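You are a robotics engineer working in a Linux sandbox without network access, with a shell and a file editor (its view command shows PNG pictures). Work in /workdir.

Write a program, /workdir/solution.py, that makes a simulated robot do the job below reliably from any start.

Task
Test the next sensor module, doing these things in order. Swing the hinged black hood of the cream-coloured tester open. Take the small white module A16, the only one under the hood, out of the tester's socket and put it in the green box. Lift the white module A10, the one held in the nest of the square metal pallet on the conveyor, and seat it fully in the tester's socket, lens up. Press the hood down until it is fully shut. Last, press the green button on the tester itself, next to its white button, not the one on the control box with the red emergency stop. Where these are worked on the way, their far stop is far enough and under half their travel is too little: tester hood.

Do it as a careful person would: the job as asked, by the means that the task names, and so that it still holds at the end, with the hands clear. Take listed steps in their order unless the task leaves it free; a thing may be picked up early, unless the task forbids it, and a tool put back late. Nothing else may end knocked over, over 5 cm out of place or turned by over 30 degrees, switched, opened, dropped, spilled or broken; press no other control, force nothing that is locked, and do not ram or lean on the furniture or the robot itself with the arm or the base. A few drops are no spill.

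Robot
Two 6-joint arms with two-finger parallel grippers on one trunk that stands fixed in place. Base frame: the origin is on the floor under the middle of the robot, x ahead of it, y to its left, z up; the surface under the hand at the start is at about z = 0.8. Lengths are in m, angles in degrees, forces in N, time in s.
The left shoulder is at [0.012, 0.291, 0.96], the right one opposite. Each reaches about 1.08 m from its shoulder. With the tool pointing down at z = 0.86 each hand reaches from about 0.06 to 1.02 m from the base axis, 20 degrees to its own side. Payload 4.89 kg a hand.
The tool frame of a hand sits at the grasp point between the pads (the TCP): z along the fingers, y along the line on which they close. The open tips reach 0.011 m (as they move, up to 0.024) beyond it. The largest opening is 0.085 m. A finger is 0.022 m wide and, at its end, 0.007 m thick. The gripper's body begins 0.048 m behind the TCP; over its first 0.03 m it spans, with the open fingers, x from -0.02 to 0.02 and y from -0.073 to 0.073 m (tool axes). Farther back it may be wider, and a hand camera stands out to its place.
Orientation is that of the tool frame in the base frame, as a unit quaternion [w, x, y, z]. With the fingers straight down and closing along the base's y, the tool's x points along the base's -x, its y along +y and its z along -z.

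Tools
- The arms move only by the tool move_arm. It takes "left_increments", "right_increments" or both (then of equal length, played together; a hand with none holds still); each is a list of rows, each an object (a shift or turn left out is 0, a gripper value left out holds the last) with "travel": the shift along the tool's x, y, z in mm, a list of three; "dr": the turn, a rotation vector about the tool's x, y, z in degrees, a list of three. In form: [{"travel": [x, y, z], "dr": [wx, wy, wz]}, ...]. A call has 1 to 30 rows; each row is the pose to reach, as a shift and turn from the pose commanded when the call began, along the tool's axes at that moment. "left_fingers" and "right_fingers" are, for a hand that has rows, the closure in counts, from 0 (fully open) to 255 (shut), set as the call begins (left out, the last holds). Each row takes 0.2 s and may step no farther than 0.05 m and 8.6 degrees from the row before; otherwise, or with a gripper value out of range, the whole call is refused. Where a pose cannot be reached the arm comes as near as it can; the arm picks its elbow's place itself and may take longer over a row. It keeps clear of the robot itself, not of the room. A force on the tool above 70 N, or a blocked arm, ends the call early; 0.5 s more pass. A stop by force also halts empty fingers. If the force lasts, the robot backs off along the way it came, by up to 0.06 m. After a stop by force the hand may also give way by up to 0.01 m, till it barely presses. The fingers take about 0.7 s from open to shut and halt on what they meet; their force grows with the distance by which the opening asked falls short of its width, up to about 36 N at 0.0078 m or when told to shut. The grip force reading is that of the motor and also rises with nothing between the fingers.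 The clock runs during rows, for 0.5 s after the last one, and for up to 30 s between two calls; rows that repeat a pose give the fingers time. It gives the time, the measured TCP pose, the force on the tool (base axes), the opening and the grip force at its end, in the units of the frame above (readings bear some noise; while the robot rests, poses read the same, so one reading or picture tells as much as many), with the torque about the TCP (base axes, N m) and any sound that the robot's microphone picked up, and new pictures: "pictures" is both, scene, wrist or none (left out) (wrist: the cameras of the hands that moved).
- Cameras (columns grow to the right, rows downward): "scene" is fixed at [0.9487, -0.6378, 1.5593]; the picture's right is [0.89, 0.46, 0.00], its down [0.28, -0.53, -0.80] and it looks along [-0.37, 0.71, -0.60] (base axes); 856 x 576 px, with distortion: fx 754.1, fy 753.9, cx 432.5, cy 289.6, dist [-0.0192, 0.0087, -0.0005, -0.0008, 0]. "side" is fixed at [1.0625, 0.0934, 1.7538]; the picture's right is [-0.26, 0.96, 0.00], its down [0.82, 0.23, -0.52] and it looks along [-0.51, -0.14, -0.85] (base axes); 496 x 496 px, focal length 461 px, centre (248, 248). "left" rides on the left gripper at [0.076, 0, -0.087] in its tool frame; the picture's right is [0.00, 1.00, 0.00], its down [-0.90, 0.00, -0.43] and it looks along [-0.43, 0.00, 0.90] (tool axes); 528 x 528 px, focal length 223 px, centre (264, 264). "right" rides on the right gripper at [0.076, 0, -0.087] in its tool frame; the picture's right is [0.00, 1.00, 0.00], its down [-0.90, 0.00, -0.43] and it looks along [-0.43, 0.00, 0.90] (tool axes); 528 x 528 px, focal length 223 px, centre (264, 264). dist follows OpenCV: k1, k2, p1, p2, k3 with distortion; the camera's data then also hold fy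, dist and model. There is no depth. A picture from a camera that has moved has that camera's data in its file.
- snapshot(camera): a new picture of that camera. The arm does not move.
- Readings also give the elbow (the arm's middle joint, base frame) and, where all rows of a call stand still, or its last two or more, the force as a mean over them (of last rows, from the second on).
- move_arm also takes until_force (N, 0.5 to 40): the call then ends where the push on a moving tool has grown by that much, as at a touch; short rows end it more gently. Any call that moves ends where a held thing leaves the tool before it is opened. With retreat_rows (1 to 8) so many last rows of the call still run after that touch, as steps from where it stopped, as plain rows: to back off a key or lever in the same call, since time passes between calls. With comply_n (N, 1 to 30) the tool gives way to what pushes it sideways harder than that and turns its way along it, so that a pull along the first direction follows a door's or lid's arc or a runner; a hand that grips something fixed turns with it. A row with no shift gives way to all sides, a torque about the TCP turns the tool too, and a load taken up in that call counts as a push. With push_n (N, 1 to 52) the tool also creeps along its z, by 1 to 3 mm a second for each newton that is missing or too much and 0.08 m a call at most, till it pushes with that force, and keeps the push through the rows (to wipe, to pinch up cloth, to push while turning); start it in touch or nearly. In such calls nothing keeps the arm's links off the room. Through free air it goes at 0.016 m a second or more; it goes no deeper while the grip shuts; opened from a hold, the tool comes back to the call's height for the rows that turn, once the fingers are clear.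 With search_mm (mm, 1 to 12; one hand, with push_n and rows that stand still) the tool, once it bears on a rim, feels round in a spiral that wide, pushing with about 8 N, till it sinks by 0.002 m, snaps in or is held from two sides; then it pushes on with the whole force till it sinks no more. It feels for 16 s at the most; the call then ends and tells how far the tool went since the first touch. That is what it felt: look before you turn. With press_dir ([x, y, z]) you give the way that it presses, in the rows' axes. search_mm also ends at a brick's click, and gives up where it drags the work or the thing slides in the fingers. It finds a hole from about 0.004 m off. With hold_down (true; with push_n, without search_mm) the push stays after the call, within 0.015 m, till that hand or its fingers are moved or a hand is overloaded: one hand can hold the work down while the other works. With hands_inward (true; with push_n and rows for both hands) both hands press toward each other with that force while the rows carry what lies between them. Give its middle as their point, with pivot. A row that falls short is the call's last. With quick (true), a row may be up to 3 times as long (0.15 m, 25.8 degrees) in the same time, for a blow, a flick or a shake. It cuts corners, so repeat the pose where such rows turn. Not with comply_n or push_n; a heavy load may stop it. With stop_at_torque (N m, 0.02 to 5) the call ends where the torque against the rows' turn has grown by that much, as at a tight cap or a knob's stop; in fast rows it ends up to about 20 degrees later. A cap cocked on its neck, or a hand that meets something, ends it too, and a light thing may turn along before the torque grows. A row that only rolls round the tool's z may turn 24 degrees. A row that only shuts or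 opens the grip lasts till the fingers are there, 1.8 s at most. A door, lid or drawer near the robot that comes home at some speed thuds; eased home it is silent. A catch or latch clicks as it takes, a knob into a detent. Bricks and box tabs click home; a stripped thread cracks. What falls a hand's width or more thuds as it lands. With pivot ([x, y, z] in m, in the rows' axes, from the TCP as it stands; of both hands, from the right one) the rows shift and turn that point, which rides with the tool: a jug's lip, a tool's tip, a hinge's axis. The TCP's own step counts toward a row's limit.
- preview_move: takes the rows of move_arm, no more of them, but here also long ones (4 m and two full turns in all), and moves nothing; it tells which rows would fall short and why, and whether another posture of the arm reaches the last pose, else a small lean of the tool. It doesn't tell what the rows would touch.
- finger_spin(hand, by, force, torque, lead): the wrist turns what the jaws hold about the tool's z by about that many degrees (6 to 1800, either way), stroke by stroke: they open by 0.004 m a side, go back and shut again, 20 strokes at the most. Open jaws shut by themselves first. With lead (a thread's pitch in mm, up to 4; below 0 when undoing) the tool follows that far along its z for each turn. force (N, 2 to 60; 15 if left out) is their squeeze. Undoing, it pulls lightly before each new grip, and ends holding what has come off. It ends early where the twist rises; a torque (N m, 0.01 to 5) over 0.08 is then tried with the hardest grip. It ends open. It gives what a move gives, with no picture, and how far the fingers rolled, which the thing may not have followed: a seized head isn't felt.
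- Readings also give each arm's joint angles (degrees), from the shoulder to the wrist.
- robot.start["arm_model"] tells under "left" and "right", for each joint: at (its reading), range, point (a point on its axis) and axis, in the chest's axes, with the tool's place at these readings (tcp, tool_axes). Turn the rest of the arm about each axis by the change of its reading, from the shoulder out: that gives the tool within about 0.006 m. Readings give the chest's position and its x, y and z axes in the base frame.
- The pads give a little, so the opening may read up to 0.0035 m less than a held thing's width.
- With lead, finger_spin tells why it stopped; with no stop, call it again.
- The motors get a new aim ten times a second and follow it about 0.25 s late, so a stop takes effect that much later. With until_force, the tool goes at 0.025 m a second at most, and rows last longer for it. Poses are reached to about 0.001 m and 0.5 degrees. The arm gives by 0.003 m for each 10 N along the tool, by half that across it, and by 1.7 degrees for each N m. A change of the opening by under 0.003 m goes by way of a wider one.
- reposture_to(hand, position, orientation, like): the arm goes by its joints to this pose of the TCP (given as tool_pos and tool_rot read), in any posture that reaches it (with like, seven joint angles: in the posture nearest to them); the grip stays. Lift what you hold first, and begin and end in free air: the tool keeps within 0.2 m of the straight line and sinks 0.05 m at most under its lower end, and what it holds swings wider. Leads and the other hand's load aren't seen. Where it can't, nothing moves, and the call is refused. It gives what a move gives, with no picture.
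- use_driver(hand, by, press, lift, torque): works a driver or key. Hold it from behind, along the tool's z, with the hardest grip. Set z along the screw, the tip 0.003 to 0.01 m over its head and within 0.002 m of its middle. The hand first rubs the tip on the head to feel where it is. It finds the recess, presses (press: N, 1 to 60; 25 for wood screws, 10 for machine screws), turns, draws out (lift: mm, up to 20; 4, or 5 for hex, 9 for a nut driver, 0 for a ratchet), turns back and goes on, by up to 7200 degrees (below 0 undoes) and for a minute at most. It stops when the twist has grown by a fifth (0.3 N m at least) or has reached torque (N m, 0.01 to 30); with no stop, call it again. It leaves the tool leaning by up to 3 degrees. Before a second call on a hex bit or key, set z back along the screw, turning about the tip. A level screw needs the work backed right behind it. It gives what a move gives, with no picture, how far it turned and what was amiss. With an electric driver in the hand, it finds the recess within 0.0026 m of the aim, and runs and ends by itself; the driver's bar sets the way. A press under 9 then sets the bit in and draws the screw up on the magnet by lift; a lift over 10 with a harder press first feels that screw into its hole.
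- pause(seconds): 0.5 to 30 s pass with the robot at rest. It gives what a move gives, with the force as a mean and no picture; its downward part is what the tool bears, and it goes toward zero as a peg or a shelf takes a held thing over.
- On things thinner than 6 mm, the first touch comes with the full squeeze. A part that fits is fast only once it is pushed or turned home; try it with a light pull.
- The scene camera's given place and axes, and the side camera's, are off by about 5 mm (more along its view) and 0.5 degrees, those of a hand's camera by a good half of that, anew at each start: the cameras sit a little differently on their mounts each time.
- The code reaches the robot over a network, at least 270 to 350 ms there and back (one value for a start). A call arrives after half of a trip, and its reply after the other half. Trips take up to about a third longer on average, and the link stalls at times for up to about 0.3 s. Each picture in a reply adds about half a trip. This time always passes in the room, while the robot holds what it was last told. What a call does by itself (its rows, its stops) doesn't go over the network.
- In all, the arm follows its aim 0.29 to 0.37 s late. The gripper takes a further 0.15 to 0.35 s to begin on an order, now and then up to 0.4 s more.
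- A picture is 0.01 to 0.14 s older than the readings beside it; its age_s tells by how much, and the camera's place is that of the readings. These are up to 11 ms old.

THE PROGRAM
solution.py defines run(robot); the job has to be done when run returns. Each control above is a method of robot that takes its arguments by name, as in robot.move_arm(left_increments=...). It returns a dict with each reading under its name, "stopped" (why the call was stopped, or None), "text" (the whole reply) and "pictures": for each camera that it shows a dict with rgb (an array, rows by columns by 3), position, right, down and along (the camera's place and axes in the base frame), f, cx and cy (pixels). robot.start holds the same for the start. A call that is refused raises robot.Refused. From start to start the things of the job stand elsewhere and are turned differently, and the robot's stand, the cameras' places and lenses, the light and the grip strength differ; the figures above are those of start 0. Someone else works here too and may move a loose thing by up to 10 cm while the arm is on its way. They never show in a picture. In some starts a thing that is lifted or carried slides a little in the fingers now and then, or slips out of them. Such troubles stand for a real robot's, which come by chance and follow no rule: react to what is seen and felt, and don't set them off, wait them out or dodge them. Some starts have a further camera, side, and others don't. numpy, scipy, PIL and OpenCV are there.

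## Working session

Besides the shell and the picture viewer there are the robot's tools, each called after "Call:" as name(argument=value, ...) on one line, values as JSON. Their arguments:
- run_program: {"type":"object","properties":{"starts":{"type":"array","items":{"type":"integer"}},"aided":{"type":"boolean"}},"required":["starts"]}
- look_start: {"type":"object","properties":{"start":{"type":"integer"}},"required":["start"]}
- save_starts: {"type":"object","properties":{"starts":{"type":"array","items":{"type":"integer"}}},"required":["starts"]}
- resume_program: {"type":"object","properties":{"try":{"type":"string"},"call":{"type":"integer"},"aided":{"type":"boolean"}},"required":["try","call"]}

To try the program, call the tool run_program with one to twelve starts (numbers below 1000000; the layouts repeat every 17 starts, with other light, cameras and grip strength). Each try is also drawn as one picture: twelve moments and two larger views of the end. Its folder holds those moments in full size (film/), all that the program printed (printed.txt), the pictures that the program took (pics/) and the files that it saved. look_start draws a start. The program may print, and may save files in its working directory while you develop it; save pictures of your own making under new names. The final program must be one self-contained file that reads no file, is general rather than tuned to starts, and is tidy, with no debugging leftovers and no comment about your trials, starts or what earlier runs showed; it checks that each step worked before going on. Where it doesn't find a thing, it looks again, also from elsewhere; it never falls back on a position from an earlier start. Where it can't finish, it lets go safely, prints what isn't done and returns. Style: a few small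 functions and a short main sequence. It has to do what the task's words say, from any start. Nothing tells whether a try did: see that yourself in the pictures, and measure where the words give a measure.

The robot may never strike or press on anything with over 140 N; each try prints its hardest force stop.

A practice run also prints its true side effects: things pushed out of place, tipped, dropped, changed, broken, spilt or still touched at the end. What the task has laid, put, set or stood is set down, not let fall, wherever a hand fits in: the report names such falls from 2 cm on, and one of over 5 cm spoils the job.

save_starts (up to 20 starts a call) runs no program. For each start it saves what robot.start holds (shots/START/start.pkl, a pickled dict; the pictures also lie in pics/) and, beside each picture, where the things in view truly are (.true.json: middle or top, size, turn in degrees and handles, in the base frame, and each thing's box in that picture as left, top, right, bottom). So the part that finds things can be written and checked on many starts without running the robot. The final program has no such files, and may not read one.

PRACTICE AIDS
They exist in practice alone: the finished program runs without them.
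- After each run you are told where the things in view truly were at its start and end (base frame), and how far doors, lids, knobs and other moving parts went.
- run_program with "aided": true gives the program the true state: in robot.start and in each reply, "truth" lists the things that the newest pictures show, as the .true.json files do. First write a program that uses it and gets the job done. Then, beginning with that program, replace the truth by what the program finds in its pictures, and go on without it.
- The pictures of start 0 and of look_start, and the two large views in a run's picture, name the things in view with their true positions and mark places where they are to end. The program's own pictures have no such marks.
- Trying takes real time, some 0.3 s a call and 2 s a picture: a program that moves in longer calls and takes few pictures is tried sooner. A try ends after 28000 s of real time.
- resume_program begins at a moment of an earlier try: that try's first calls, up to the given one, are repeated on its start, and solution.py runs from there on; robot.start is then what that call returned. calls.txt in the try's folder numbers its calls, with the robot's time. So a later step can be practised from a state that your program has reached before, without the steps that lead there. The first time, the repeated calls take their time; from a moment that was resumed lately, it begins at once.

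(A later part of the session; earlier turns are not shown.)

View /workdir/dev/a.png

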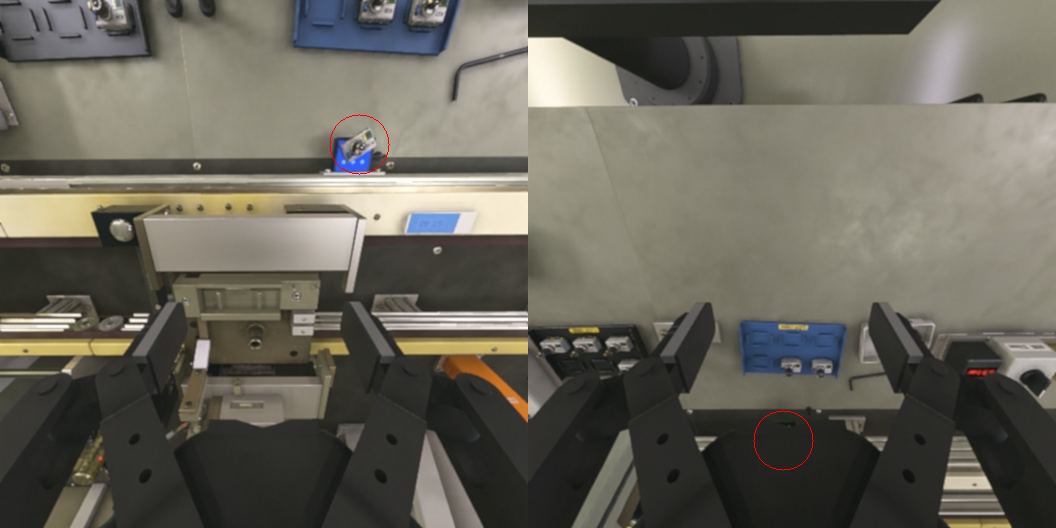

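```bash
cd /workdir/dev; cat main5.py
```

```text
def find(name, least, views, shape, *where):
    """Search one view after another until the shape matches at least that well."""
    for view in views:
        pose = search(view, shape, *where)
        if pose.score >= least:
            return pose
    raise Unfinished(f"{name} is not to be seen")


def wording(view, tester):
    """The tester's display as it reads now."""
    points = tester.at(-93.5, -28, -2) + tester.rot.apply(grid((7, 28, 0), 0.5) * MM)
    return points, cv2.remap(view.image(points[0], 0.0015), *view.pixels(points), cv2.INTER_LINEAR)[0]


def shows(view, word):
    points, expected = word
    return likeness(view, view.image(points[0], 0.0015), points, expected, grid((3, 3, 0), 0.5) * MM).max() > 0.8


def changes(before, after, tester):
    """Where on the bench, tester or conveyor two pictures from one spot differ, the strongest changes first."""
    x, y, _ = (grid((370, 450, 0), 5) + (-70, 250, 0)).T
    on_cover, on_tester = (np.abs(x - 150) < 35) & (np.abs(y - 390) < 85), (np.abs(x + 52) < 104) & (np.abs(y) < 69)
    z = np.select([on_cover, x > 108, on_tester], [138, 112, 9], -32)
    places = tester.pos + tester.rot.apply(np.stack([x, y, z], 1) * MM)
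    corners = after.eye + np.array([(0.05, -0.15, -0.28), (0.05, 0.15, -0.28), (0.25, 0.15, -0.28), (0.25, -0.15, -0.28)])
    warp = cv2.getPerspectiveTransform(*(np.vstack(view.pixels(corners)).T.copy() for view in (before, after)))
    old = cv2.warpPerspective(before.tones, warp, after.tones.shape[1::-1], borderMode=cv2.BORDER_REPLICATE)
    old, new = (cv2.GaussianBlur(image, (0, 0), 1) for image in (old, after.tones))
    new -= np.median(new - old, axis=(0, 1))
    slack = np.ones((5, 5), np.uint8)
    change = np.maximum(np.maximum(new - cv2.dilate(old, slack), cv2.erode(old, slack) - new), 0).sum(2)
    change[int(after.last_row):] = 0
    strength = cv2.remap(cv2.GaussianBlur(change, (0, 0), 6), *after.pixels(places), cv2.INTER_LINEAR)[0]
    for _ in range(4):
        if strength.max() > 0.05:
            place = places[strength.argmax()]
            strength[np.linalg.norm(places - place, axis=1) < 0.035] = 0
            yield place


def outline(module):
    """Points all over a module."""
    lattices = [np.meshgrid(*np.linspace(solid.low, solid.high, 9).T) for solid in MODULE]
    return module.pos + module.rot.apply(np.moveaxis(lattices, 1, -1).reshape(-1, 3))


def sight_module(view, guess):
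    """Best match of a module that lies near a point, whichever way up."""
    tilts = [turn(Y, a) for a in (0, 25, -25, 100, -100)] + [turn(X, a) for a in (90, -90, 136, -136)]
    rotations = [yaw * tilt for tilt in tilts for yaw in yaws(0, 340, 20)]
    return search(view, MODULE, guess, (0.018, 0.018), rotations, 0.0018, 0.001, (X, Y, Z))


def triangulate(views, module):
    """Correct a module seen in the first view, along the line of sight above all, by the other views."""
    shifts = np.linspace(-0.2, 0.2, 61)[:, None] * (module.pos - views[0].eye)
    scores = sum(likeness(view, view.image(module.pos, 0.002), *view.template(MODULE, module, 0.002), shifts)
                 for view in views)
    return refine(views, MODULE, Pose(module.pos + shifts[scores.argmax()], module.rot), 0.0008, (X, Y, Z), (X, Y, Z))


# ---------------------------------------------------------------- moving
FULL_OPEN = 0.0852


class Unfinished(Exception):
    """A step could not be done; the message says why."""


class Lost(Unfinished):
    """A thing is not in the fingers, or not at its place, though it should be."""


def above(point, yaw=0.0, lean=0.0, spin=0.0):
    """Tool pose at a point, fingers down, its body leaning by `lean` towards the heading `yaw`."""
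    return Pose(np.array(point, float), turn(Z, yaw) * turn(Y, lean) * turn(Z, spin) * turn(Y, 180))


def over(thing, x, y, z):
    return above(thing.at(x, y, z), thing.yaw)


def apart(a, b):
    """Distance between two points as seen from above."""
    return np.linalg.norm((a - b)[:2])


def wrap(degrees):
    return (degrees + 180) % 360 - 180


class Hand:
    """An arm with its gripper and camera; `load` is the pose of the held module in the tool's frame."""

    def __init__(self, robot, side):
        self.robot, self.side, self.reply, self.load = robot, side, robot.start, None
        self.offset = camera_offset(robot.start["pictures"][side], self.tool, self.opening)
        self.aim = self.tool

    @property
    def tool(self):
        w, x, y, z = self.reply[f"{self.side}_tool_rot"]
        return Pose(np.array(self.reply[f"{self.side}_tool_pos"], float), Rotation.from_quat([x, y, z, w]))

    @property
    def opening(self):
        return self.reply[f"{self.side}_opening"]

    @property
    def module(self):
        return Pose(self.tool.at(*self.load.pos / MM), self.tool.rot * self.load.rot)

    @property
    def sag(self):
        """By how much (mm) the load hangs lower than in the usual grip."""
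        return max(0, (self.tool.pos[2] - outline(self.module)[:, 2].min()) / MM - 28) if self.load else 0

    def play(self, poses, width=None, **options):
        """One call of the arm, a row for each pose; True if it was stopped early."""
        options[f"{self.side}_increments"] = [
            {"travel": (self.aim.local(p.pos) / MM).tolist(),
             "dr": np.degrees((self.aim.rot.inv() * p.rot).as_rotvec()).tolist()} for p in poses]
        if width is not None:
            options[f"{self.side}_fingers"] = int(round(255 * (1 - width / FULL_OPEN)))
        self.reply = self.robot.move_arm(**options)
        stopped = self.reply["stopped"] or ""
        self.aim = self.tool if stopped else poses[-1]
        if "left the tool" in stopped or self.load and self.opening < 0.005:
            raise Lost("the fingers have lost their hold")
        if np.linalg.norm(self.tool.pos - self.aim.pos) > 0.02:
            raise Unfinished("the arm does not reach its goal")
        return bool(stopped)

    def follow(self, way, step, **options):
        """Go through the poses on straight lines; True if the arm was stopped on the way."""
        poses, last = [], self.aim
        for pose in way:
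            swing = np.degrees((last.rot.inv() * pose.rot).magnitude())
            count = int(max(1, np.ceil(np.linalg.norm(pose.pos - last.pos) / step), np.ceil(swing / 7)))
            blend = Slerp([0, 1], Rotation.concatenate([last.rot, pose.rot]))
            poses += [Pose(last.pos + (pose.pos - last.pos) * t, blend(t)) for t in np.arange(1, count + 1) / count]
            last = pose
        poses += [last] * 2
        return any(self.play(poses[i:i + 30], **options) for i in range(0, len(poses), 30))

    def move(self, *way, step=0.03, **options):
        if self.follow(way, step, **options):
            raise Unfinished("something is in the arm's way")

    def touch(self, *way, force=5, step=0.005, **options):
        """Go slowly through the poses; True if the hand met something on the way and stopped there."""
        return self.follow(way, step, until_force=force, **options)

    def settle(self, pose, **options):
        """Like touch, and take out what the arm misses the pose by."""
        for _ in range(3):
            if self.touch(pose, **options):
                return True
            self.aim = Pose(self.tool.pos, self.aim.rot)
            if np.linalg.norm(self.tool.pos - pose.pos) < 0.8 * MM:
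                break
        return False

    def rise(self, mm):
        self.move(self.aim.raised(mm), step=0.012)

    def fingers(self, width):
        self.play([self.aim] * 4, width)

    def release(self):
        self.load = None
        self.fingers(min(FULL_OPEN, self.opening + 0.01))
        self.rise(45)

    def look(self, clear_from=22, kind=View):
        """A picture of the hand's camera, without the rows from `clear_from` mm along the fingers back."""
        reply = self.robot.snapshot(camera=self.side)
        view = kind(reply["pictures"][self.side], self.tool.rot.apply(self.offset))
        view.last_row = view.pixels(self.tool.at(11, 0, clear_from)[None])[1].item()
        return view

    def views(self, *poses, clear_from=22):
        for pose in poses:
            self.move(pose)
            yield self.look(clear_from)

    def sight_load(self, direction):
        """Measure the held module's place along one direction."""
        seen = refine([self.look(-20)], MODULE, self.module, 0.0007, (direction,), ())
        self.load = Pose(self.tool.local(seen.pos), self.load.rot)


class Route:
    """A line of stops (mm from the socket) between which a hand can travel safely."""

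    def __init__(self, hand, tester, stops):
        self.hand, self.tester, self.before = hand, tester, {}
        self.low = [over(tester, *stop) for stop in stops]
        self.high = [over(tester, x, y, max(z + 40, 155)) for x, y, z in stops]

    def nearest(self, point):
        return int(np.argmin([apart(stop.pos, point) for stop in self.low]))

    def go(self, goal):
        """Go to a stop: low if the hand is loaded, else high and with open fingers."""
        here = self.hand.aim
        stops = [stop.raised(self.hand.sag) for stop in self.low] if self.hand.load else self.high
        start = self.nearest(here.pos)
        way = stops[start:goal + 1] or stops[goal:start + 1][::-1]
        lift = max(0, way[0].pos[2] - here.pos[2]) / MM
        self.hand.move(here.raised(lift), *way, width=None if self.hand.load else FULL_OPEN)

    def can_reach(self, point):
        """The post beside the conveyor is in the way of the left forearm."""
        x, y, _ = self.tester.local(point) / MM
        return self.hand.side == "right" or not (-210 < x < 132 and 75 < y < 472)

    def survey(self, *stops):
        """Keep a picture from these stops, against which a dropped module will stand out."""
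        for stop in stops:
            self.go(stop)
            self.before[stop] = self.hand.look(-20, EdgeView)


# ---------------------------------------------------------------- finding a loose module
def inspect(route, guess, recentre=True):
    """The exact pose of the module near a point, from two close pictures; from the sides if it is hidden."""
    hand = route.hand
    for yaw in (0, 80, -80):
        shifts = turn(Z, yaw).apply([(-0.045, 0, 0), (0, 0.045, 0), (0, -0.045, 0), (0.045, 0, 0)])
        views = []
        for spot in (guess, next(filter(route.can_reach, guess + shifts), guess)):
            hand.touch(above(spot + 0.078 * Z, yaw), force=8, step=0.01, width=FULL_OPEN)
            views.append(hand.look(-20, EdgeView))
        module = max((triangulate(pair, sight_module(pair[0], guess)) for pair in (views, views[::-1])), key=SCORE)
        if module.score > 0.47:
            off_centre = np.linalg.norm(module.pos - guess) > 0.015 and route.can_reach(module.pos)
            return inspect(route, module.pos, False) if recentre and off_centre else module
    raise Lost("the module is not to be seen")


def is_missed(route, module, last_place):
    """Whether a module can be the lost one; the spare ones lie where the survey showed them."""
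    return apart(module.pos, last_place) < 0.02 or all(
        refine([view], MODULE, module, 0.001).score < module.score - 0.12 for view in route.before.values())


def sightings(route, last_place):
    """Where a lost module may be, clear matches first: where things differ from the survey, or at its last place."""
    here, doubtful = route.hand.aim.pos, []
    for stop in sorted(route.before, key=lambda stop: apart(route.low[stop].pos, here)):
        route.go(stop)
        view = route.hand.look(-20, EdgeView)
        places = list(changes(route.before[stop], view, route.tester))
        if apart(route.low[stop].pos, last_place) < 0.15:
            places.append(last_place)
        for module in sorted((sight_module(view, place) for place in places), key=SCORE, reverse=True):
            if module.score > 0.3 and is_missed(route, module, last_place):
                if module.score > 0.5:
                    yield module.pos
                else:
                    doubtful.append(module)
    yield from (module.pos for module in sorted(doubtful, key=SCORE, reverse=True)[:5])
    yield last_place


def recover(route, last_place):
    """Find the module that the hand has lost."""
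    hand = route.hand
    if hand.load and hand.opening > 0.005:
        with contextlib.suppress(Lost):
            last_place = put_down(hand)
    hand.load = None
    for place in filter(route.can_reach, sightings(route, last_place)):
        route.go(route.nearest(place))
        with contextlib.suppress(Lost):
            module = inspect(route, place)
            if is_missed(route, module, last_place):
                return module
    raise Unfinished("the module is lost, or lies where the arm cannot get at it")


# ---------------------------------------------------------------- handling a module
GREEN_BUTTON, WHITE_BUTTON, TRIM_DIAL, HOOD_FRONT = (-130, -50, 3), (-130, -17, 3), (-122, 37, 14), (-22, 0, 39)
TIPS = 24


def heading(module):
    """Yaw of the hand that takes a module squarely; a fallen one then has its lens towards the camera."""
    x, y, _ = module.rot.apply(Z)
    return module.yaw if module.tilt < 45 else np.degrees(np.arctan2(-y, -x))


def grip_on(module, angle, clearance, back):
    """Tool pose and width (mm) to take a module: `clearance` mm above its foot or, with None, by its top."""
    lean = 20 if module.tilt > 100 and angle == 0 else 0
    tool, points = above(module.pos, wrap(heading(module) + angle), -lean), outline(module)
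    x, y, z = tool.local(points).T / MM
    if clearance is None:
        depth = z.min() + 9
        x, y = x[z < depth], y[z < depth]
    else:
        foot = (module.pos[2] - points[:, 2].min()) / MM
        x, depth = np.array([back]), (foot - clearance - 11 * np.sin(np.radians(lean))) / np.cos(np.radians(lean))
    return Pose(tool.at((x.min() + x.max()) / 2, (y.min() + y.max()) / 2, depth - TIPS), tool.rot), np.ptp(y)


def spares_controls(tester, grip, width):
    """Whether the open fingers, and their way to shut, stay off the tester's buttons and dial."""
    for control, radius in ((GREEN_BUTTON, 9), (WHITE_BUTTON, 9), (TRIM_DIAL, 13)):
        x, y, z = grip.local(tester.at(*control)) / MM
        if z < TIPS + 2 and np.hypot(max(abs(x) - 11, 0), max(abs(abs(y) - width / 2 - 6) - 6, 0)) < radius:
            return False
    return True


def close_on(hand, grip, width, slack):
    """Straddle a thing and close on it, a little higher if the fingers meet something else; True if it is held."""
    hand.touch(above(grip.raised(60).pos), grip.raised(60), force=8, step=0.01)
    if hand.settle(grip.raised(30), width=(width + slack) * MM) or hand.settle(grip):
        hand.rise(1.5)
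    while hand.tool.pos[2] < grip.pos[2] + 4 * MM:
        hand.fingers(0)
        opening = hand.opening / MM
        if width / 2 < opening < width + 1.3:
            return True
        hand.fingers((width + slack) * MM)
        if opening < width:
            break
        hand.rise(1.5)
    hand.rise(45)
    return False


def pick(route, module, back=0):
    """Take a module with the first grip for which there is room, `back` mm behind its middle."""
    hand = route.hand
    low = 4.4 if apart(module.pos, route.tester.pos) < 0.01 else 3  # the socket's guides are 3 mm high
    for (clearance, slack), angle in itertools.product(((low, 12), (None, 12), (low, 6)), (0, 180, 90, -90)):
        grip, width = grip_on(module, angle, clearance, back)
        if abs(grip.yaw) < 100 and spares_controls(route.tester, grip, width):
            if close_on(hand, grip, width, slack):
                hand.load = Pose(hand.tool.local(module.pos) * (1, 0, 1), hand.tool.rot.inv() * module.rot)
                hand.sight_load(grip.rot.apply(X))
                return hand.rise(12)
            module = inspect(route, module.pos)
    raise Lost("there is no room for the fingers beside the module")


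def put_down(hand):
    """Lower the load until it rests, and let go; gives where it lies."""
    hand.touch(Pose(np.array([*hand.aim.pos[:2], BENCH_HEIGHT + 0.01]), hand.aim.rot), force=4, step=0.004)
    place = hand.module.pos
    hand.release()
    return place


def is_askew(hand):
    return abs(wrap(heading(hand.module) - hand.tool.yaw)) > 45


def has_slid(hand):
    hand.sight_load(Z)
    return hand.load.pos[2] > 16.5 * MM or abs(hand.opening - 0.034) > 2 * MM


def set_straight(route):
    """Lay a module that is held the wrong way on the open bench, nearer to lens up and the right way round."""
    hand, spot = route.hand, route.low[BENCH_STOP].pos
    route.go(BENCH_STOP)
    if is_askew(hand):
        hand.move(above(spot, -wrap(heading(hand.module) - hand.tool.yaw) / 2))
    else:
        x, _, z = hand.load.rot.apply(Z)
        hand.move(above(spot, 0, np.clip(np.degrees(np.arctan2(x, -z)), -30, 60)))
    place = put_down(hand)
    hand.move(above(spot + 0.03 * Z))
    return place


def carry_to_tester(route, box):
    """Bring the load in front of the socket; False if it has slid and is over a clear spot on the way."""
    for stop in REST_STOPS:
        if stop >= route.nearest(route.hand.aim.pos) and apart(route.low[stop].pos, box.pos) > 0.11:
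            route.go(stop)
            if has_slid(route.hand):
                return False
    return True


def seat(hand, socket, loaded):
    """Lower the module until it is in the socket, trying a little aside where it lands on a guide."""
    for x, y in ((0, 0), (2, 0), (-2, 0), (0, 2), (0, -2)):
        square = over(socket, x, y, 0)
        goal = Pose(square.pos - square.rot.apply(hand.load.pos), square.rot)
        hand.move(goal.raised(12), step=0.015)
        hand.settle(goal.raised(10))
        hand.touch(goal.raised(-6), force=6, step=0.002)
        hand.sight_load(Z)
        if hand.module.pos[2] < socket.pos[2] + 1.8 * MM and shows(hand.look(), loaded):
            break
    hand.release()


def is_seated(module, socket):
    return np.all(np.abs(socket.local(module.pos)) < (0.0025, 0.0025, 0.003)) and module.tilt < 6


def is_inside(module, box):
    return np.all(np.abs(box.local(module.pos)) < (0.035, 0.05, 0.03))


# ---------------------------------------------------------------- working the tester
def handle(tester, angle, back=17):
    """Tool pose that holds the hood's handle with the hood open by that angle."""
    bar = tester.at(*(np.array([39, 0, 0]) + turn(Y, angle).apply([-98, 0, 28])))
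    tool = above(bar, tester.yaw, -15, 90)
    return Pose(tool.at(0, 0, -back), tool.rot)


def swing_hood(hand, tester, first, last):
    """Lead the hood by its handle from one angle to another; True if the handle was held all the way."""
    hand.move(over(tester, -20, 0, 150), handle(tester, first, 55), width=0.019)
    hand.settle(handle(tester, first, 45))
    hand.touch(handle(tester, first), force=8)
    hand.fingers(0)
    with contextlib.suppress(Lost):
        if 0.005 < hand.opening < 0.011:
            hand.move(*[handle(tester, a) for a in first + (last - first) * np.sin(np.linspace(0, np.pi / 2, 26)[1:])])
    held = 0.005 < hand.opening < 0.011
    hand.fingers(0.018)
    hand.move(Pose(hand.aim.at(0, 0, -43), hand.aim.rot), over(tester, -20, 0, 150))
    return held


def press(hand, tester, spot, force):
    """Press with shut fingers on a spot of the tester; gives a picture from above it."""
    x, y, top = spot
    hand.move(over(tester, x, y, 100), over(tester, x, y, top + 45), width=0)
    hand.settle(over(tester, x, y, top + 35))
    hand.touch(over(tester, x, y, top + 15), force=force, step=0.002)
    hand.move(over(tester, x, y, 100), over(tester, -60, 0, 120))
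    return hand.look()


# ---------------------------------------------------------------- the job
BENCH_HEIGHT = 0.8
UNLOAD_STOPS = [(-220, 30, 31), (-165, 0, 42), (0, 0, 45)]
LOAD_STOPS = [(160, 400, 170), (145, 460, 170), (50, 520, 170), (0, 520, 70), (-150, 520, 45), (-310, 520, 35),
              (-310, 300, 35), (-245, 130, 35), (-220, 15, 50), (-52, 0, 50)]
BENCH_STOP, REST_STOPS = 5, (5, 6, 9)
ASIDE = (-120, -280, 200)
ROUNDS = 15


def find_tester(robot, left, right):
    pictures = robot.start["pictures"]
    views = (View(pictures[name]) for name in ("scene", "side", "right") if name in pictures)
    rough = find("the tester", 0.5, views, SHUT_TESTER, np.array([0.62, -0.05, BENCH_HEIGHT + 0.044]), (0.24, 0.4),
                 yaws(-24, 24, 12), 0.008, 0.003)
    _, y, z = rough.local(left.tool.pos) / MM
    left.move(over(rough, -310, y, z), over(rough, -310, 520, 240))
    views = right.views(over(rough, -50, 0, 140), over(rough, 0, -40, 170), over(rough, -30, -80, 200))
    return find("the tester", 0.65, views, SHUT_TESTER, rough.pos, (0.04, 0.04), [rough.rot], 0.004, 0.0015)


def find_socket(hand, tester, shape):
    views = hand.views(over(tester, 0, 0, 70), over(tester, -10, 0, 100), over(tester, 0, -15, 80), clear_from=0)
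    socket = find("the socket", 0.65, views, shape, tester.at(0, 0, 13), (0.012, 0.012), [tester.rot], 0.002, 0.0007)
    return Pose(socket.pos, tester.rot)


def find_box(hand, spot, reach):
    spots = [spot + offset for offset in ((0, 0, 0), (0.05, 0, 0.07), (0.05, -0.08, 0.1), (-0.02, 0.05, 0.12))]
    return find("the green box", 0.55, hand.views(*map(above, spots)), BOX, np.array([*spot[:2], BENCH_HEIGHT]),
                (reach, reach), yaws(-90, 60, 30), 0.008, 0.002)


def find_next_module(robot, hand, tester):
    pictures = robot.start["pictures"]
    views = itertools.chain((View(pictures[name]) for name in ("scene", "side") if name in pictures),
                            hand.views(over(tester, 220, 440, 215)))
    rough = find("the pallet", 0.5, views, PALLET, tester.at(260, 420, 118), (0.13, 0.2), [tester.rot], 0.005, 0.002)
    views = hand.views(over(rough, 0, 0, 72), over(rough, 10, 15, 80), over(rough, -10, -15, 62), clear_from=0)
    module = find("the module in the nest", 0.45, views, NEST, rough.pos, (0.03, 0.03), [tester.rot], 0.002, 0.0006)
    return Pose(module.pos, tester.rot)


def open_hood(hand, tester):
    """Open the hood; gives the module under it."""
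    if not any(swing_hood(hand, tester, 0, 103) for _ in range(3)):
        raise Unfinished("the fingers do not keep hold of the hood's handle")
    return find_socket(hand, tester, SOCKET + MODULE)


def lower_into_box(hand, box):
    """Set the load down in the box, wherever that is by now; gives the box and the module's place."""
    height = (75 + hand.sag) * MM * Z
    for _ in range(4):
        box = find_box(hand, box.pos + height, 0.14)
        if apart(hand.aim.pos, box.pos) < 0.008:
            break
    hand.move(above(box.pos + height))
    return box, put_down(hand)


def unload(hand, tester, module):
    """Move the module from the socket to the green box; gives the box."""
    route = Route(hand, tester, UNLOAD_STOPS)
    route.survey(2, 0)
    box = find_box(hand, hand.aim.pos, 0.3)
    for _ in range(ROUNDS):
        try:
            hand.move(above(module.pos + 0.12 * Z))
            pick(route, module)
            route.go(0)
            box, place = lower_into_box(hand, box)
            module = inspect(route, place)
        except Lost:
            module = recover(route, module.pos)
        hand.rise(40)
        box = find_box(hand, box.pos + (0.03, 0, 0.13), 0.14)
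        if is_inside(module, box):
            hand.move(over(tester, -200, 0, 155), over(tester, *ASIDE))
            return box
    raise Unfinished("the module does not stay in the fingers")


def load(robot, hand, tester, box, loaded):
    """Move the module from the pallet's nest into the socket."""
    route = Route(hand, tester, LOAD_STOPS)
    route.survey(9)
    socket = find_socket(hand, tester, SOCKET)
    route.survey(7, 6, 5, 3, 0)
    nest = module = find_next_module(robot, hand, tester)
    for _ in range(ROUNDS):
        try:
            pick(route, module, 3 if apart(module.pos, nest.pos) < 0.005 else 0)
            if hand.module.tilt > 10 or is_askew(hand):
                module = inspect(route, set_straight(route))
            elif not carry_to_tester(route, box):
                module = inspect(route, put_down(hand))
            else:
                seat(hand, socket, loaded)
                module = inspect(route, socket.pos)
        except Lost:
            module = recover(route, module.pos)
        if is_seated(module, socket) and shows(hand.look(-20), loaded):
            return route.go(6)
    raise Unfinished("the module does not come to sit in the socket")


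def shut_hood(hand, tester, ready):
    if not any(swing_hood(hand, tester, 104, -1) or shows(hand.look(), ready) for _ in range(3)):
        raise Unfinished("the fingers do not keep hold of the hood's handle")
    if not any(shows(press(hand, tester, HOOD_FRONT, force), ready) for force in (15, 25)):
        raise Unfinished("the tester does not report the hood shut")


def start_test(hand, tester, ready):
    if all(shows(press(hand, tester, GREEN_BUTTON, force), ready) for force in (12, 18, 24)):
        raise Unfinished("the tester does not react to its green button")


def let_go(hand):
    with contextlib.suppress(Unfinished, hand.robot.Refused):
        if hand.load:
            put_down(hand)
        else:
            hand.release()


def run(robot):
    left, right = Hand(robot, "left"), Hand(robot, "right")
    to_do = ["open the hood", "put A16 in the green box", "seat A10", "shut the hood", "press the green button"]
    try:
        tester = find_tester(robot, left, right)
        ready = wording(right.look(), tester)
        tested = open_hood(right, tester)
        loaded = wording(right.look(), tester)
        to_do.pop(0)
        box = unload(right, tester, tested)
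        to_do.pop(0)
        load(robot, left, tester, box, loaded)
        to_do.pop(0)
        shut_hood(right, tester, ready)
        to_do.pop(0)
        start_test(right, tester, ready)
        to_do.pop(0)
        right.move(over(tester, -60, 0, 200), over(tester, *ASIDE))
        print("The job is done.")
    except (Unfinished, robot.Refused) as reason:
        let_go(max(left, right, key=lambda hand: hand.reply["clock"]))
        print(f"Stopped: {reason}. Not done: {', '.join(to_do)}.")
```

```bash
cd /workdir/dev; cat vis.py; cat mk.sh; cat dbg.py; cat ev.sh lg.sh lg2.sh
```

```text
import contextlib
import itertools
import operator
from collections import namedtuple

import cv2
import numpy as np
from scipy.spatial.transform import Rotation, Slerp

MM = 0.001
X, Y, Z = np.eye(3)
SCORE = operator.attrgetter("score")


def turn(axis, degrees):
    return Rotation.from_rotvec(np.radians(degrees) * axis)


class Pose(namedtuple("Pose", "pos rot score", defaults=[1.0])):
    """Place and orientation of a thing, with how well the pictures bear it out."""

    def at(self, *mm):
        return self.pos + self.rot.apply(np.array(mm, float) * MM)

    def local(self, points):
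        return self.rot.inv().apply(points - self.pos)

    def raised(self, mm):
        return Pose(self.pos + mm * MM * Z, self.rot)

    @property
    def tilt(self):
        return np.degrees(np.arccos(np.clip(self.rot.apply(Z)[2], -1, 1)))

    @property
    def yaw(self):
        x, y, _ = self.rot.apply(Y)
        return np.degrees(np.arctan2(-x, y))


# ---------------------------------------------------------------- what the things look like
# Shapes are lists of blocks and studs, in mm. The tester's origin is the middle of its socket's top,
# the box's is on the bench, and the others have theirs in the middle of the module that they hold.
Solid = namedtuple("Solid", "low high top side round")


def block(x0, x1, y0, y1, z0, z1, top, side=None):
    return Solid(np.array([x0, y0, z0]) * MM, np.array([x1, y1, z1]) * MM, top, side or top, False)


def stud(x, y, radius, z0, z1, top, side=None):
    return block(x - radius, x + radius, y - radius, y + radius, z0, z1, top, side)._replace(round=True)


BENCH, CREAM, BLACK, STEEL = (130, 130, 112), (190, 186, 178), (36, 38, 38), (125, 122, 110)
BRASS, GREEN, WHITE, OLIVE = (165, 145, 75), (35, 110, 55), (165, 160, 160), (120, 116, 90)
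RIM, SHADE = (160, 156, 125), (70, 68, 50)
MODULE = [
    block(-11, 11, -17, 17, -13, -11.4, (35, 90, 48)),
    *[block(-11.2, -8.8, y - 1.2, y + 1.2, -13.2, -11.2, (130, 105, 45)) for y in np.linspace(-11.5, 11.5, 6)],
    block(-9.6, 10.2, -16.5, 16.5, -11.4, -2.2, WHITE, (120, 116, 112)),
    block(-8, -0.2, 6, 15.5, -3, -2.1, (35, 75, 45)),
    block(-7.5, -0.7, 6.3, 8.3, -3, -2, (120, 115, 55)),
    block(-6, -1.6, 9.8, 14.3, -3, -1.7, BLACK),
    block(3.7, 6.5, 6.5, 14.5, -3, -2.1, (110, 108, 108)),
    block(-0.5, 7, -16, -12.7, -3, -0.5, (40, 70, 130), (30, 40, 70)),
    stud(0, -3.7, 7, -3, 0.5, (55, 52, 46)),
    stud(0, -3.7, 8, 0.5, 2.5, (110, 106, 100), WHITE),
    stud(0, -3.7, 7, 2.5, 3.2, (55, 52, 46)),
    stud(0, -3.7, 4.8, 3, 13.5, (45, 45, 48), (55, 52, 46)),
]
SHUT_TESTER = [
    block(-176, 52, -80, 80, -45, -44, BENCH),
    block(-156, 52, -68.5, 68.5, -44, -4, CREAM, (150, 146, 138)),
    block(-107, -80, -62, 5.5, -4, -2, (32, 26, 22)),
    block(-99, -87.5, -55, -2, -3, -1.9, (130, 105, 60)),
    stud(-130, -50, 11, -4, 0, STEEL),
    stud(-130, -50, 8, 0, 3, (40, 135, 70)),
    stud(-130, -17, 11, -4, 0, STEEL),
    stud(-130, -17, 8, 0, 3, CREAM),
    stud(-122, 37, 11, -4, 4, BLACK),
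    block(-134, -110, 34, 40, 4, 14, BLACK),
    block(-33, 33, -43, 43, -4, 39, (48, 50, 52), BLACK),
    block(-62.5, -55.5, -28, 28, 24.5, 31.5, STEEL),
    block(-59, -33, -29.5, -22.5, 24.5, 31.5, STEEL),
    block(-59, -33, 22.5, 29.5, 24.5, 31.5, STEEL),
]
SOCKET = [
    block(-30, 28, -38, 38, -18, -17, CREAM),
    block(-21.3, 21.3, -29.3, 29.3, -17, -13, BLACK),
    block(-16, -12.3, -12.5, 12.5, -13, -10, BRASS),
    block(12.3, 16, -12.5, 12.5, -13, -10, BRASS),
    block(-9.5, 9.5, -22, -18.5, -13, -10, BRASS),
    block(-9.5, 9.5, 18.5, 22, -13, -10, BRASS),
]
NEST = MODULE + [
    block(-24, -20, -30, 30, -13, -4, RIM),
    block(-20, -8.5, -30, 30, -14, -13, (62, 60, 45)),
    block(-8.5, 13, -30, 30, -14, -13, (105, 105, 78)),
    block(12.5, 20, -30, 30, -13, -4, (125, 125, 95), (80, 78, 58)),
]
PALLET = MODULE + [
    block(-40, 75, -90, 100, -73, -72, BLACK),
    block(-45, 75, -65, 75, -43, -29, OLIVE),
    block(-24, 20, -60, 77, -29, -13, (100, 96, 72)),
    block(-24, -19, -60, 77, -13, -4, RIM, SHADE),
    block(12, 20, -39, 42, -13, -4, RIM, SHADE),
    block(-24, 12, -60, -39, -13, -4, RIM, SHADE),
    block(-24, 12, 42, 77, -13, -4, RIM, SHADE),
    block(-95, -46, -68, 100, -8, 7, (215, 208, 200), OLIVE),
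    block(-90, -55, -110, -76, -38, -13, BLACK),
    stud(52, 16, 8, -29, 1, (55, 52, 45)),
]
BOX = [
    block(-62, 62, -78, 78, -1, 0, BENCH),
    block(-42, 42, -57.5, 57.5, 0, 2, GREEN),
    block(-42, -40, -57.5, 57.5, 0, 34, GREEN),
    block(40, 42, -57.5, 57.5, 0, 34, GREEN),
    block(-42, 42, -57.5, -55.5, 0, 34, GREEN),
    block(-42, 42, 55.5, 57.5, 0, 34, GREEN),
]


# ---------------------------------------------------------------- seeing
def tones(rgb):
    """Lightness and two hues; exposure and colour cast only add a constant to them."""
    mix = np.array([[1 / 3, 1.3, 0.5], [1 / 3, -1.3, 0.5], [1 / 3, 0, -1]], np.float32)
    return np.log(np.asarray(rgb, np.float32) + 25) @ mix


def render(shape, pose, eye, across, spacing):
    """What an eye sees of a shape, on a square raster along `across`: points, colours and coverage."""
    eye, across, upward = pose.local(eye), pose.rot.inv().apply(across), np.abs(pose.rot.inv().apply(Z)).argmax()
    low, high = np.min([s.low for s in shape], 0), np.max([s.high for s in shape], 0)
    ticks = np.arange(-1, 1, spacing / (0.6 * np.linalg.norm(high - low))) * 0.6 * np.linalg.norm(high - low)
    rays = (low + high) / 2 - eye + np.stack(np.meshgrid(ticks, ticks), -1) @ across + 1e-9
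    depth, colour = np.full(rays.shape[:2], np.inf), np.zeros_like(rays)
    for solid in shape:
        ends = (np.array([solid.low, solid.high]) - eye)[:, None, None] / rays
        near, far = ends.min(0), ends.max(0)
        if solid.round:
            off, a = (eye - (solid.low + solid.high) / 2)[:2], (rays[..., :2] ** 2).sum(2)
            b = rays[..., :2] @ off / a
            half = np.sqrt(np.maximum(b * b - (off @ off - ((solid.high - solid.low)[0] / 2) ** 2) / a, 0))
            near[..., :2], far[..., :2] = (-b - half)[..., None], (-b + half)[..., None]
        meet = near.max(2)
        hit = (meet < far.min(2)) & (meet < depth)
        depth[hit] = meet[hit]
        colour[hit] = np.where((near[hit].argmax(1) == upward)[:, None], solid.top, solid.side)
    covered = np.isfinite(depth)
    points = (eye + rays * np.where(covered, depth, 1)[..., None]) @ pose.rot.as_matrix().T + pose.pos
    return points, colour, covered


def edges(image, blur):
    """How the tones change across each pixel, and the direction of that change whatever its sign."""
    smooth = cv2.GaussianBlur(image, (0, 0), blur)
    u, v = (blur * np.gradient(smooth, axis=axis) for axis in (1, 0))
    power = (u * u + v * v).sum(2, keepdims=True) + 0.07 ** 2
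    return np.dstack([u / np.sqrt(power), v / np.sqrt(power), ((u * u - v * v) / power).sum(2), (2 * u * v / power).sum(2)])


class View:
    """A picture with its camera's geometry, in which shapes are matched by their tones."""

    def __init__(self, picture, shift=0.0):
        self.tones = tones(picture["rgb"])
        self.eye = np.array(picture["position"], float) + shift
        self.axes = np.array([picture[k] for k in ("right", "down", "along")], float)
        self.focal = np.array([picture["f"], picture.get("fy", picture["f"])], np.float32)
        self.centre = np.array([picture["cx"], picture["cy"]], np.float32) - 0.5
        self.dist = np.array(picture.get("dist", np.zeros(5)), np.float32)
        self.last_row = len(self.tones) - 1

    def pixels(self, points, shifts=np.zeros((1, 3))):
        """Columns and rows of the points, one line for each shift of them all."""
        base, moved = ((points - self.eye) @ self.axes.T).astype(np.float32), (shifts @ self.axes.T).astype(np.float32)
        depth = np.maximum(base[:, 2] + moved[:, 2:], 0.01)
        x, y = (base[:, 0] + moved[:, :1]) / depth, (base[:, 1] + moved[:, 1:2]) / depth
        if self.dist.any():
            k1, k2, p1, p2, k3 = self.dist
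            r = np.minimum(x * x + y * y, 2)
            gain = 1 + r * (k1 + r * (k2 + r * k3)) + 2 * p1 * y + 2 * p2 * x
            x, y = x * gain + p2 * r, y * gain + p1 * r
        return x * self.focal[0] + self.centre[0], y * self.focal[1] + self.centre[1]

    def image(self, point, detail):
        """The tones, with anything finer than `detail` at that point smoothed away."""
        pixels = detail * self.focal[0] / np.linalg.norm(point - self.eye)
        return cv2.GaussianBlur(self.tones, (0, 0), max(0.6, 0.5 * float(pixels)))

    def template(self, shape, pose, detail):
        """Points on a shape, about `detail` apart, and what the image should hold at each."""
        sight = pose.pos - self.eye
        across = turn(sight / np.linalg.norm(sight), 20).apply(np.linalg.svd(sight[None])[2][1:])
        points, colour, covered = render(shape, pose, self.eye, across, detail)
        return points[covered], tones(colour[covered])


class EdgeView(View):
    """A picture in which shapes are matched by their edges, whatever lies behind them."""

    def image(self, point, detail):
        return edges(self.tones, float(0.7 * detail * self.focal[0] / max((point - self.eye) @ self.axes[2], 0.05)))

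    def template(self, shape, pose, detail):
        points, colour, covered = render(shape, pose, self.eye, self.axes[:2], detail / 2)
        expected = np.mean([edges(tones(np.where(covered[..., None], colour, behind)), 1.4)
                            for behind in (BLACK, BENCH, CREAM, GREEN)], axis=0)
        near = cv2.dilate(covered.astype(np.uint8), np.ones((5, 5)))[::2, ::2] > 0
        return points[::2, ::2][near], expected[::2, ::2][near]


def likeness(view, image, points, expected, shifts):
    """Correlation of the picture with the expected tones, for each shift of the points."""
    scores = []
    for some in np.array_split(shifts, 1 + len(shifts) * len(points) // 200000):
        u, v = view.pixels(points, some)
        inside = ((u > 0) & (u < image.shape[1] - 1) & (v > 0) & (v < view.last_row)).astype(np.float32)
        found = cv2.remap(image, u, v, cv2.INTER_LINEAR) * inside[..., None]
        count = inside.sum(1) + 1e-3
        sum_f, sum_e = (inside[:, None] @ found)[:, 0], inside @ expected
        flat = found.reshape(len(some), -1)
        both = flat @ expected.ravel() - (sum_f * sum_e).sum(1) / count
        var_f = np.einsum("ij,ij->i", flat, flat) - (sum_f ** 2).sum(1) / count
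        var_e = inside @ (expected ** 2).sum(1) - (sum_e ** 2).sum(1) / count
        spread = np.sqrt((np.abs(var_f) + 0.004 * count) * (np.abs(var_e) + 1e-3))
        scores.append(both / spread * np.minimum(1, count / (0.75 * len(points))))
    return np.concatenate(scores)


def grid(reach, step):
    return np.array(list(itertools.product(*[np.arange(-(r // step), r // step + 1) * step for r in reach])))


def refine(views, shape, pose, detail, free=(X, Y), axes=(Z,)):
    """Climb to the nearest best match in the views, shifting along `free` and turning about `axes`."""
    images = [view.image(pose.pos, detail) for view in views]
    moves = np.array(list(itertools.product((0, -1, 1), repeat=len(free)))) @ np.array(free)
    for step in detail * np.array([2, 1, 1, 0.5, 0.25, 0.1]):
        seen = [view.template(shape, pose, detail) for view in views]
        seen = [(pose.local(points), expected) for points, expected in seen]
        angle = np.degrees(step / np.sqrt((seen[0][0] ** 2).sum(1).mean()))
        turns = [turn(Z, 0)] + [turn(axis, a) for axis in axes for a in (-angle, angle)]
        for _ in range(6):
            scores = np.mean([[likeness(view, image, pose.pos + (t * pose.rot).apply(arms), expected, moves * step) for t in turns]
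                              for view, image, (arms, expected) in zip(views, images, seen)], axis=0)
            i, j = np.unravel_index(scores.argmax(), scores.shape)
            pose = Pose(pose.pos + moves[j] * step, turns[i] * pose.rot, scores[i, j])
            if i == j == 0:
                break
    return pose


def search(view, shape, centre, reach, rotations, step, detail, axes=(Z,)):
    """Best match of a shape that rests within `reach` (x, y) of a point."""
    image, shifts, found = view.image(centre, 1.4 * step), grid((*reach, 0), step), []
    for rot in rotations:
        points, expected = view.template(shape, Pose(centre, rot), 1.4 * step)
        scores = likeness(view, image, points, expected, shifts)
        for _ in range(3):
            best = scores.argmax()
            found.append(Pose(centre + shifts[best], rot, scores[best]))
            scores[np.linalg.norm(shifts - shifts[best], axis=1) < 4 * step] = -1
    found.sort(key=SCORE, reverse=True)
    return max((refine([view], shape, pose, detail, axes=axes) for pose in found[:4]), key=SCORE)


def yaws(first, last, step):
    return [turn(Z, a) for a in np.arange(first, last + 1, step)]


def camera_offset(picture, tool, opening):
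    """Where a hand's camera really sits (tool axes), from the grey edges of the open pads."""
    view, half = View(picture), opening / MM / 2
    bright, dark = [], []
    for side in (-1, 1):
        for z in np.linspace(-24, 4, 12):
            bright.append((11, side * (half + 1.9), z))
            dark.append((11, side * (half + 0.5), z))
        for z in np.linspace(-24, -5, 12):
            bright.append((11, side * (half + 5.7), z))
            dark.append((11, side * (half + 7.1), z))
        for y in side * np.linspace(half + 2.4, half + 5.2, 6):
            bright += [(11, y, -25.7), (11, y, 5.8)]
            dark += [(11, y, -27.3), (11, y, 8.2)]
    at_tip = np.array(bright)[:, 2] > 5
    light = cv2.GaussianBlur(view.tones[..., 0], (0, 0), 0.7)
    offset = np.zeros(3)
    for reach, step in (((9, 9, 14), 1), ((1, 1, 1.5), 0.125)):
        offsets = offset + grid(reach, step) * MM
        a, b = (cv2.remap(light, *view.pixels(np.array([tool.at(*p) for p in edge]), -tool.rot.apply(offsets)), cv2.INTER_LINEAR)
                for edge in (bright, dark))
        scores = np.tanh(np.where(at_tip, np.abs(a - b), a - b) / 0.4).mean(1)
        offset = offsets[scores.argmax()]
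    return offset
#!/bin/bash
# usage: mk.sh [forced left] [forced right] [max z]
cd /workdir/dev
{ cat vis.py main5.py; sed "s/FORCE_LEFT/${1:-0}/; s/FORCE_RIGHT/${2:-0}/; s/MAXZ/${3:-0.6}/" dbg.py; } > ../solution.py
python3 -c "import sys; sys.path.insert(0,'/workdir'); import solution" && echo built


import pickle as _pk, zlib as _zl
_N = [0]
_FORCE = dict(left=FORCE_LEFT, right=FORCE_RIGHT)
_RNG = [None]
def note(*a):
    with open("log.txt", "a") as f: print(*a, file=f)
def _mods(reply):
    return [t for t in reply.get("truth", []) if t["name"] == "sensor module" and not (abs(t["centre"][2] - 0.819) < 0.0015 and t["tilt"] == 0 and abs(t["yaw"] + 90) < 4 and t["centre"][0] > 0.5)]
def _boxes(reply):
    return [(t["centre"], t["yaw"]) for t in reply.get("truth", []) if t["name"] == "green pass box"]
_play, _search, _run = Hand.play, search, run
def _lplay(h, poses, width=None, **o):
    try:
        return _play(h, poses, width, **o)
    finally:
        r = h.reply; aim = poses[-1]
        note("t=%.1f" % r["clock"], h.side[0], aim.pos.round(4), "err", ((h.tool.pos - aim.pos) / MM).round(1), np.degrees((h.tool.rot * aim.rot.inv()).as_rotvec()).round(1),
             "F", r[h.side + "_ft_force"], "w", h.opening, r.get("heard", ""), (r["stopped"] or "")[:160].replace("the force on the tool changed by as much as was asked", "TOUCH").split(";")[0])
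def _dplay(h, poses, width=None, **o):
    rng = _RNG[0]
    if h.load and _FORCE[h.side] > 0 and "until_force" not in o and width is None and abs(h.opening - 0.034) < 0.002:
        last = h.aim.pos
        for i, p in enumerate(poses):
            d = np.linalg.norm((p.pos - last)[:2])
            if rng.random() < d / (MAXZ if h.side == "left" else 0.25) and p.tilt > 175:
                _FORCE[h.side] -= 1
                q = Pose(last + (p.pos - last) * rng.random(), turn(Y, rng.uniform(-6, 6)) * turn(X, rng.uniform(-4, 4)) * p.rot)
                _lplay(h, poses[:i] + [Pose(q.pos, p.rot), q])
                load, h.load = h.load, None
                note("FORCED DROP", q.pos.round(3))
                _lplay(h, [p] + poses[i + 1:i + 4], 0.06); h.fingers(0)
                h.load = load
                raise Lost("forced")
            last = p.pos
    return _lplay(h, poses, width, **o)
Hand.play = _dplay
def search(view, shape, *a):
    p = _search(view, shape, *a)
    name = [k for k, v in globals().items() if isinstance(v, list) and k.isupper() and len(v) == len(shape) and all(x is y for x, y in zip(v, shape))]
    note("  FIT", name, p.pos.round(4), "yaw %.1f tilt %.0f" % (p.yaw, p.tilt), "score %.2f" % p.score, "from", np.round(a[0], 3))
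    return p
def _trace(name, show=lambda r: r, owner=None):
    f = getattr(owner, name) if owner else globals()[name]
    def g(*a, **k):
        note(">", name)
        try: r = f(*a, **k)
        except Exception as e:
            note("<", name, "raised", repr(e)); raise
        note("<", name, show(r)); return r
    setattr(owner, name, g) if owner else globals().__setitem__(name, g)
_pose = lambda p: "%s yaw %.1f tilt %.1f head %.0f score %.2f" % (p.pos.round(4), p.yaw, p.tilt, heading(p), p.score)
_trace("inspect", _pose)
for _n in ("pick", "put_down", "set_straight", "seat", "swing_hood", "carry_to_tester", "close_on"): _trace(_n)
_trace("press", lambda r: "")
_trace("recover", _pose)
_trace("is_missed")
_sl = Hand.sight_load
def _dsl(h, d):
    _sl(h, d); note("  LOAD", d.round(1), (h.load.pos / MM).round(1))
Hand.sight_load = _dsl
def shows(view, word):
    points, expected = word
    s = likeness(view, view.image(points[0], 0.0015), points, expected, grid((3, 3, 0), 0.5) * MM).max()
    note("shows %.2f" % s); return s > 0.8
class _Spy:
    def __init__(s, robot): s._r = robot; s.hands = {}
    def __getattr__(s, k): return getattr(s._r, k)
    def snapshot(s, camera):
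        reply = s._r.snapshot(camera=camera); h = s.hands.get(camera); pic = reply["pictures"][camera]
        e = dict(side=camera, pic={**pic, "rgb": cv2.imencode(".png", pic["rgb"])[1].tobytes()}, truth=reply.get("truth"))
        if h:
            e.update(offset=h.offset, tool=(h.tool.pos, h.tool.rot.as_quat()), w=h.opening)
            near = [t for t in _mods(reply) if np.linalg.norm(t["centre"] - h.tool.pos) < 0.4]
            note("  LOOK", _N[0], [((h.tool.local(np.array(t["centre"])) / MM).round(1).tolist(), t["centre"], t["yaw"], t["tilt"]) for t in near], _boxes(reply))
        with open("look%02d.pkl" % _N[0], "wb") as f: _pk.dump(e, f)
        _N[0] += 1
        return reply
_init = Hand.__init__
def _dinit(h, robot, side, *a):
    _init(h, robot, side, *a); robot.hands[side] = h; note(side, "camera", (h.offset / MM).round(1))
Hand.__init__ = _dinit
def run(robot):
    _RNG[0] = np.random.default_rng(_zl.crc32(robot.start["pictures"]["scene"]["rgb"].tobytes()))
    _run(_Spy(robot))
#!/bin/bash
# events of runs: ev.sh prefix
for d in $(ls -d /workdir/runs/$1* | sort -V); do echo "== $(basename $d): $(tail -1 $d/printed.txt | cut -c1-110)"; awk '/^t=/{t=substr($1,3)+0; s=$2} /left the tool|FORCED/{sub(/F \[.*/,""); print "   ",$0} /^< (recover|close_on False|carry_to_tester False|set_straight|pick raised|inspect raised|swing_hood [^T])/{print "   ",t,s,$0}' $d/log.txt | sed -E 's/ +/ /g' | cut -c1-130 | head -${2:-12}; done
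#!/bin/bash
# usage: lg.sh run from to
awk -v a=${2:-0} -v b=${3:-99999} '/^t=/{t=substr($1,3)+0} t>=a && t<=b' /workdir/runs/$1/log.txt | sed -E 's/ \[\(\[[-0-9., ]+\], [-0-9.]+\)\]$//; s/ +/ /g; s/\[ /[/g; s/ \]/]/g; s/stopped in row [0-9]+ \((left|right) hand\)://' | cut -c1-${4:-170}
#!/bin/bash
# compact log: lg2.sh run from to
awk -v a=${2:-0} -v b=${3:-99999} '/^t=/{t=substr($1,3)+0} t>=a && t<=b' /workdir/runs/$1/log.txt | python3 -c "
import sys,re
last=None; seen=None
for l in sys.stdin:
    l=re.sub(r' +',' ',l.strip()).replace('[ ','[').replace(' ]',']')
    m=re.match(r't=([\d.]+) (\w) (\[.*?\]) err (\[.*?\]) (\[.*?\]) F (\[.*?\]) w (\S+)(.*)',l)
    if m:
        w=round(float(m[7])*1000,1); ev=m[8].strip()
        if ev or (last and abs(w-last)>2 and w<80): print(m[1],m[3],'e',m[4],'w',w,re.sub(r'stopped in row \d+ \(\w+ hand\):','',ev)[:40])
        last=w
    elif l.startswith('LOOK'):
        t=re.findall(r'\], (\[[-\d., ]+\], [-\d.]+, \d+)\)',l)
        if t!=seen: print('LOOK',l.split()[1],t); seen=t
    elif l.startswith('<') and not l.startswith('< is_') or 'DROP' in l or l.startswith('LOAD') or ('${4:-}' and l.startswith('FIT')): print(l[:100])
"
```

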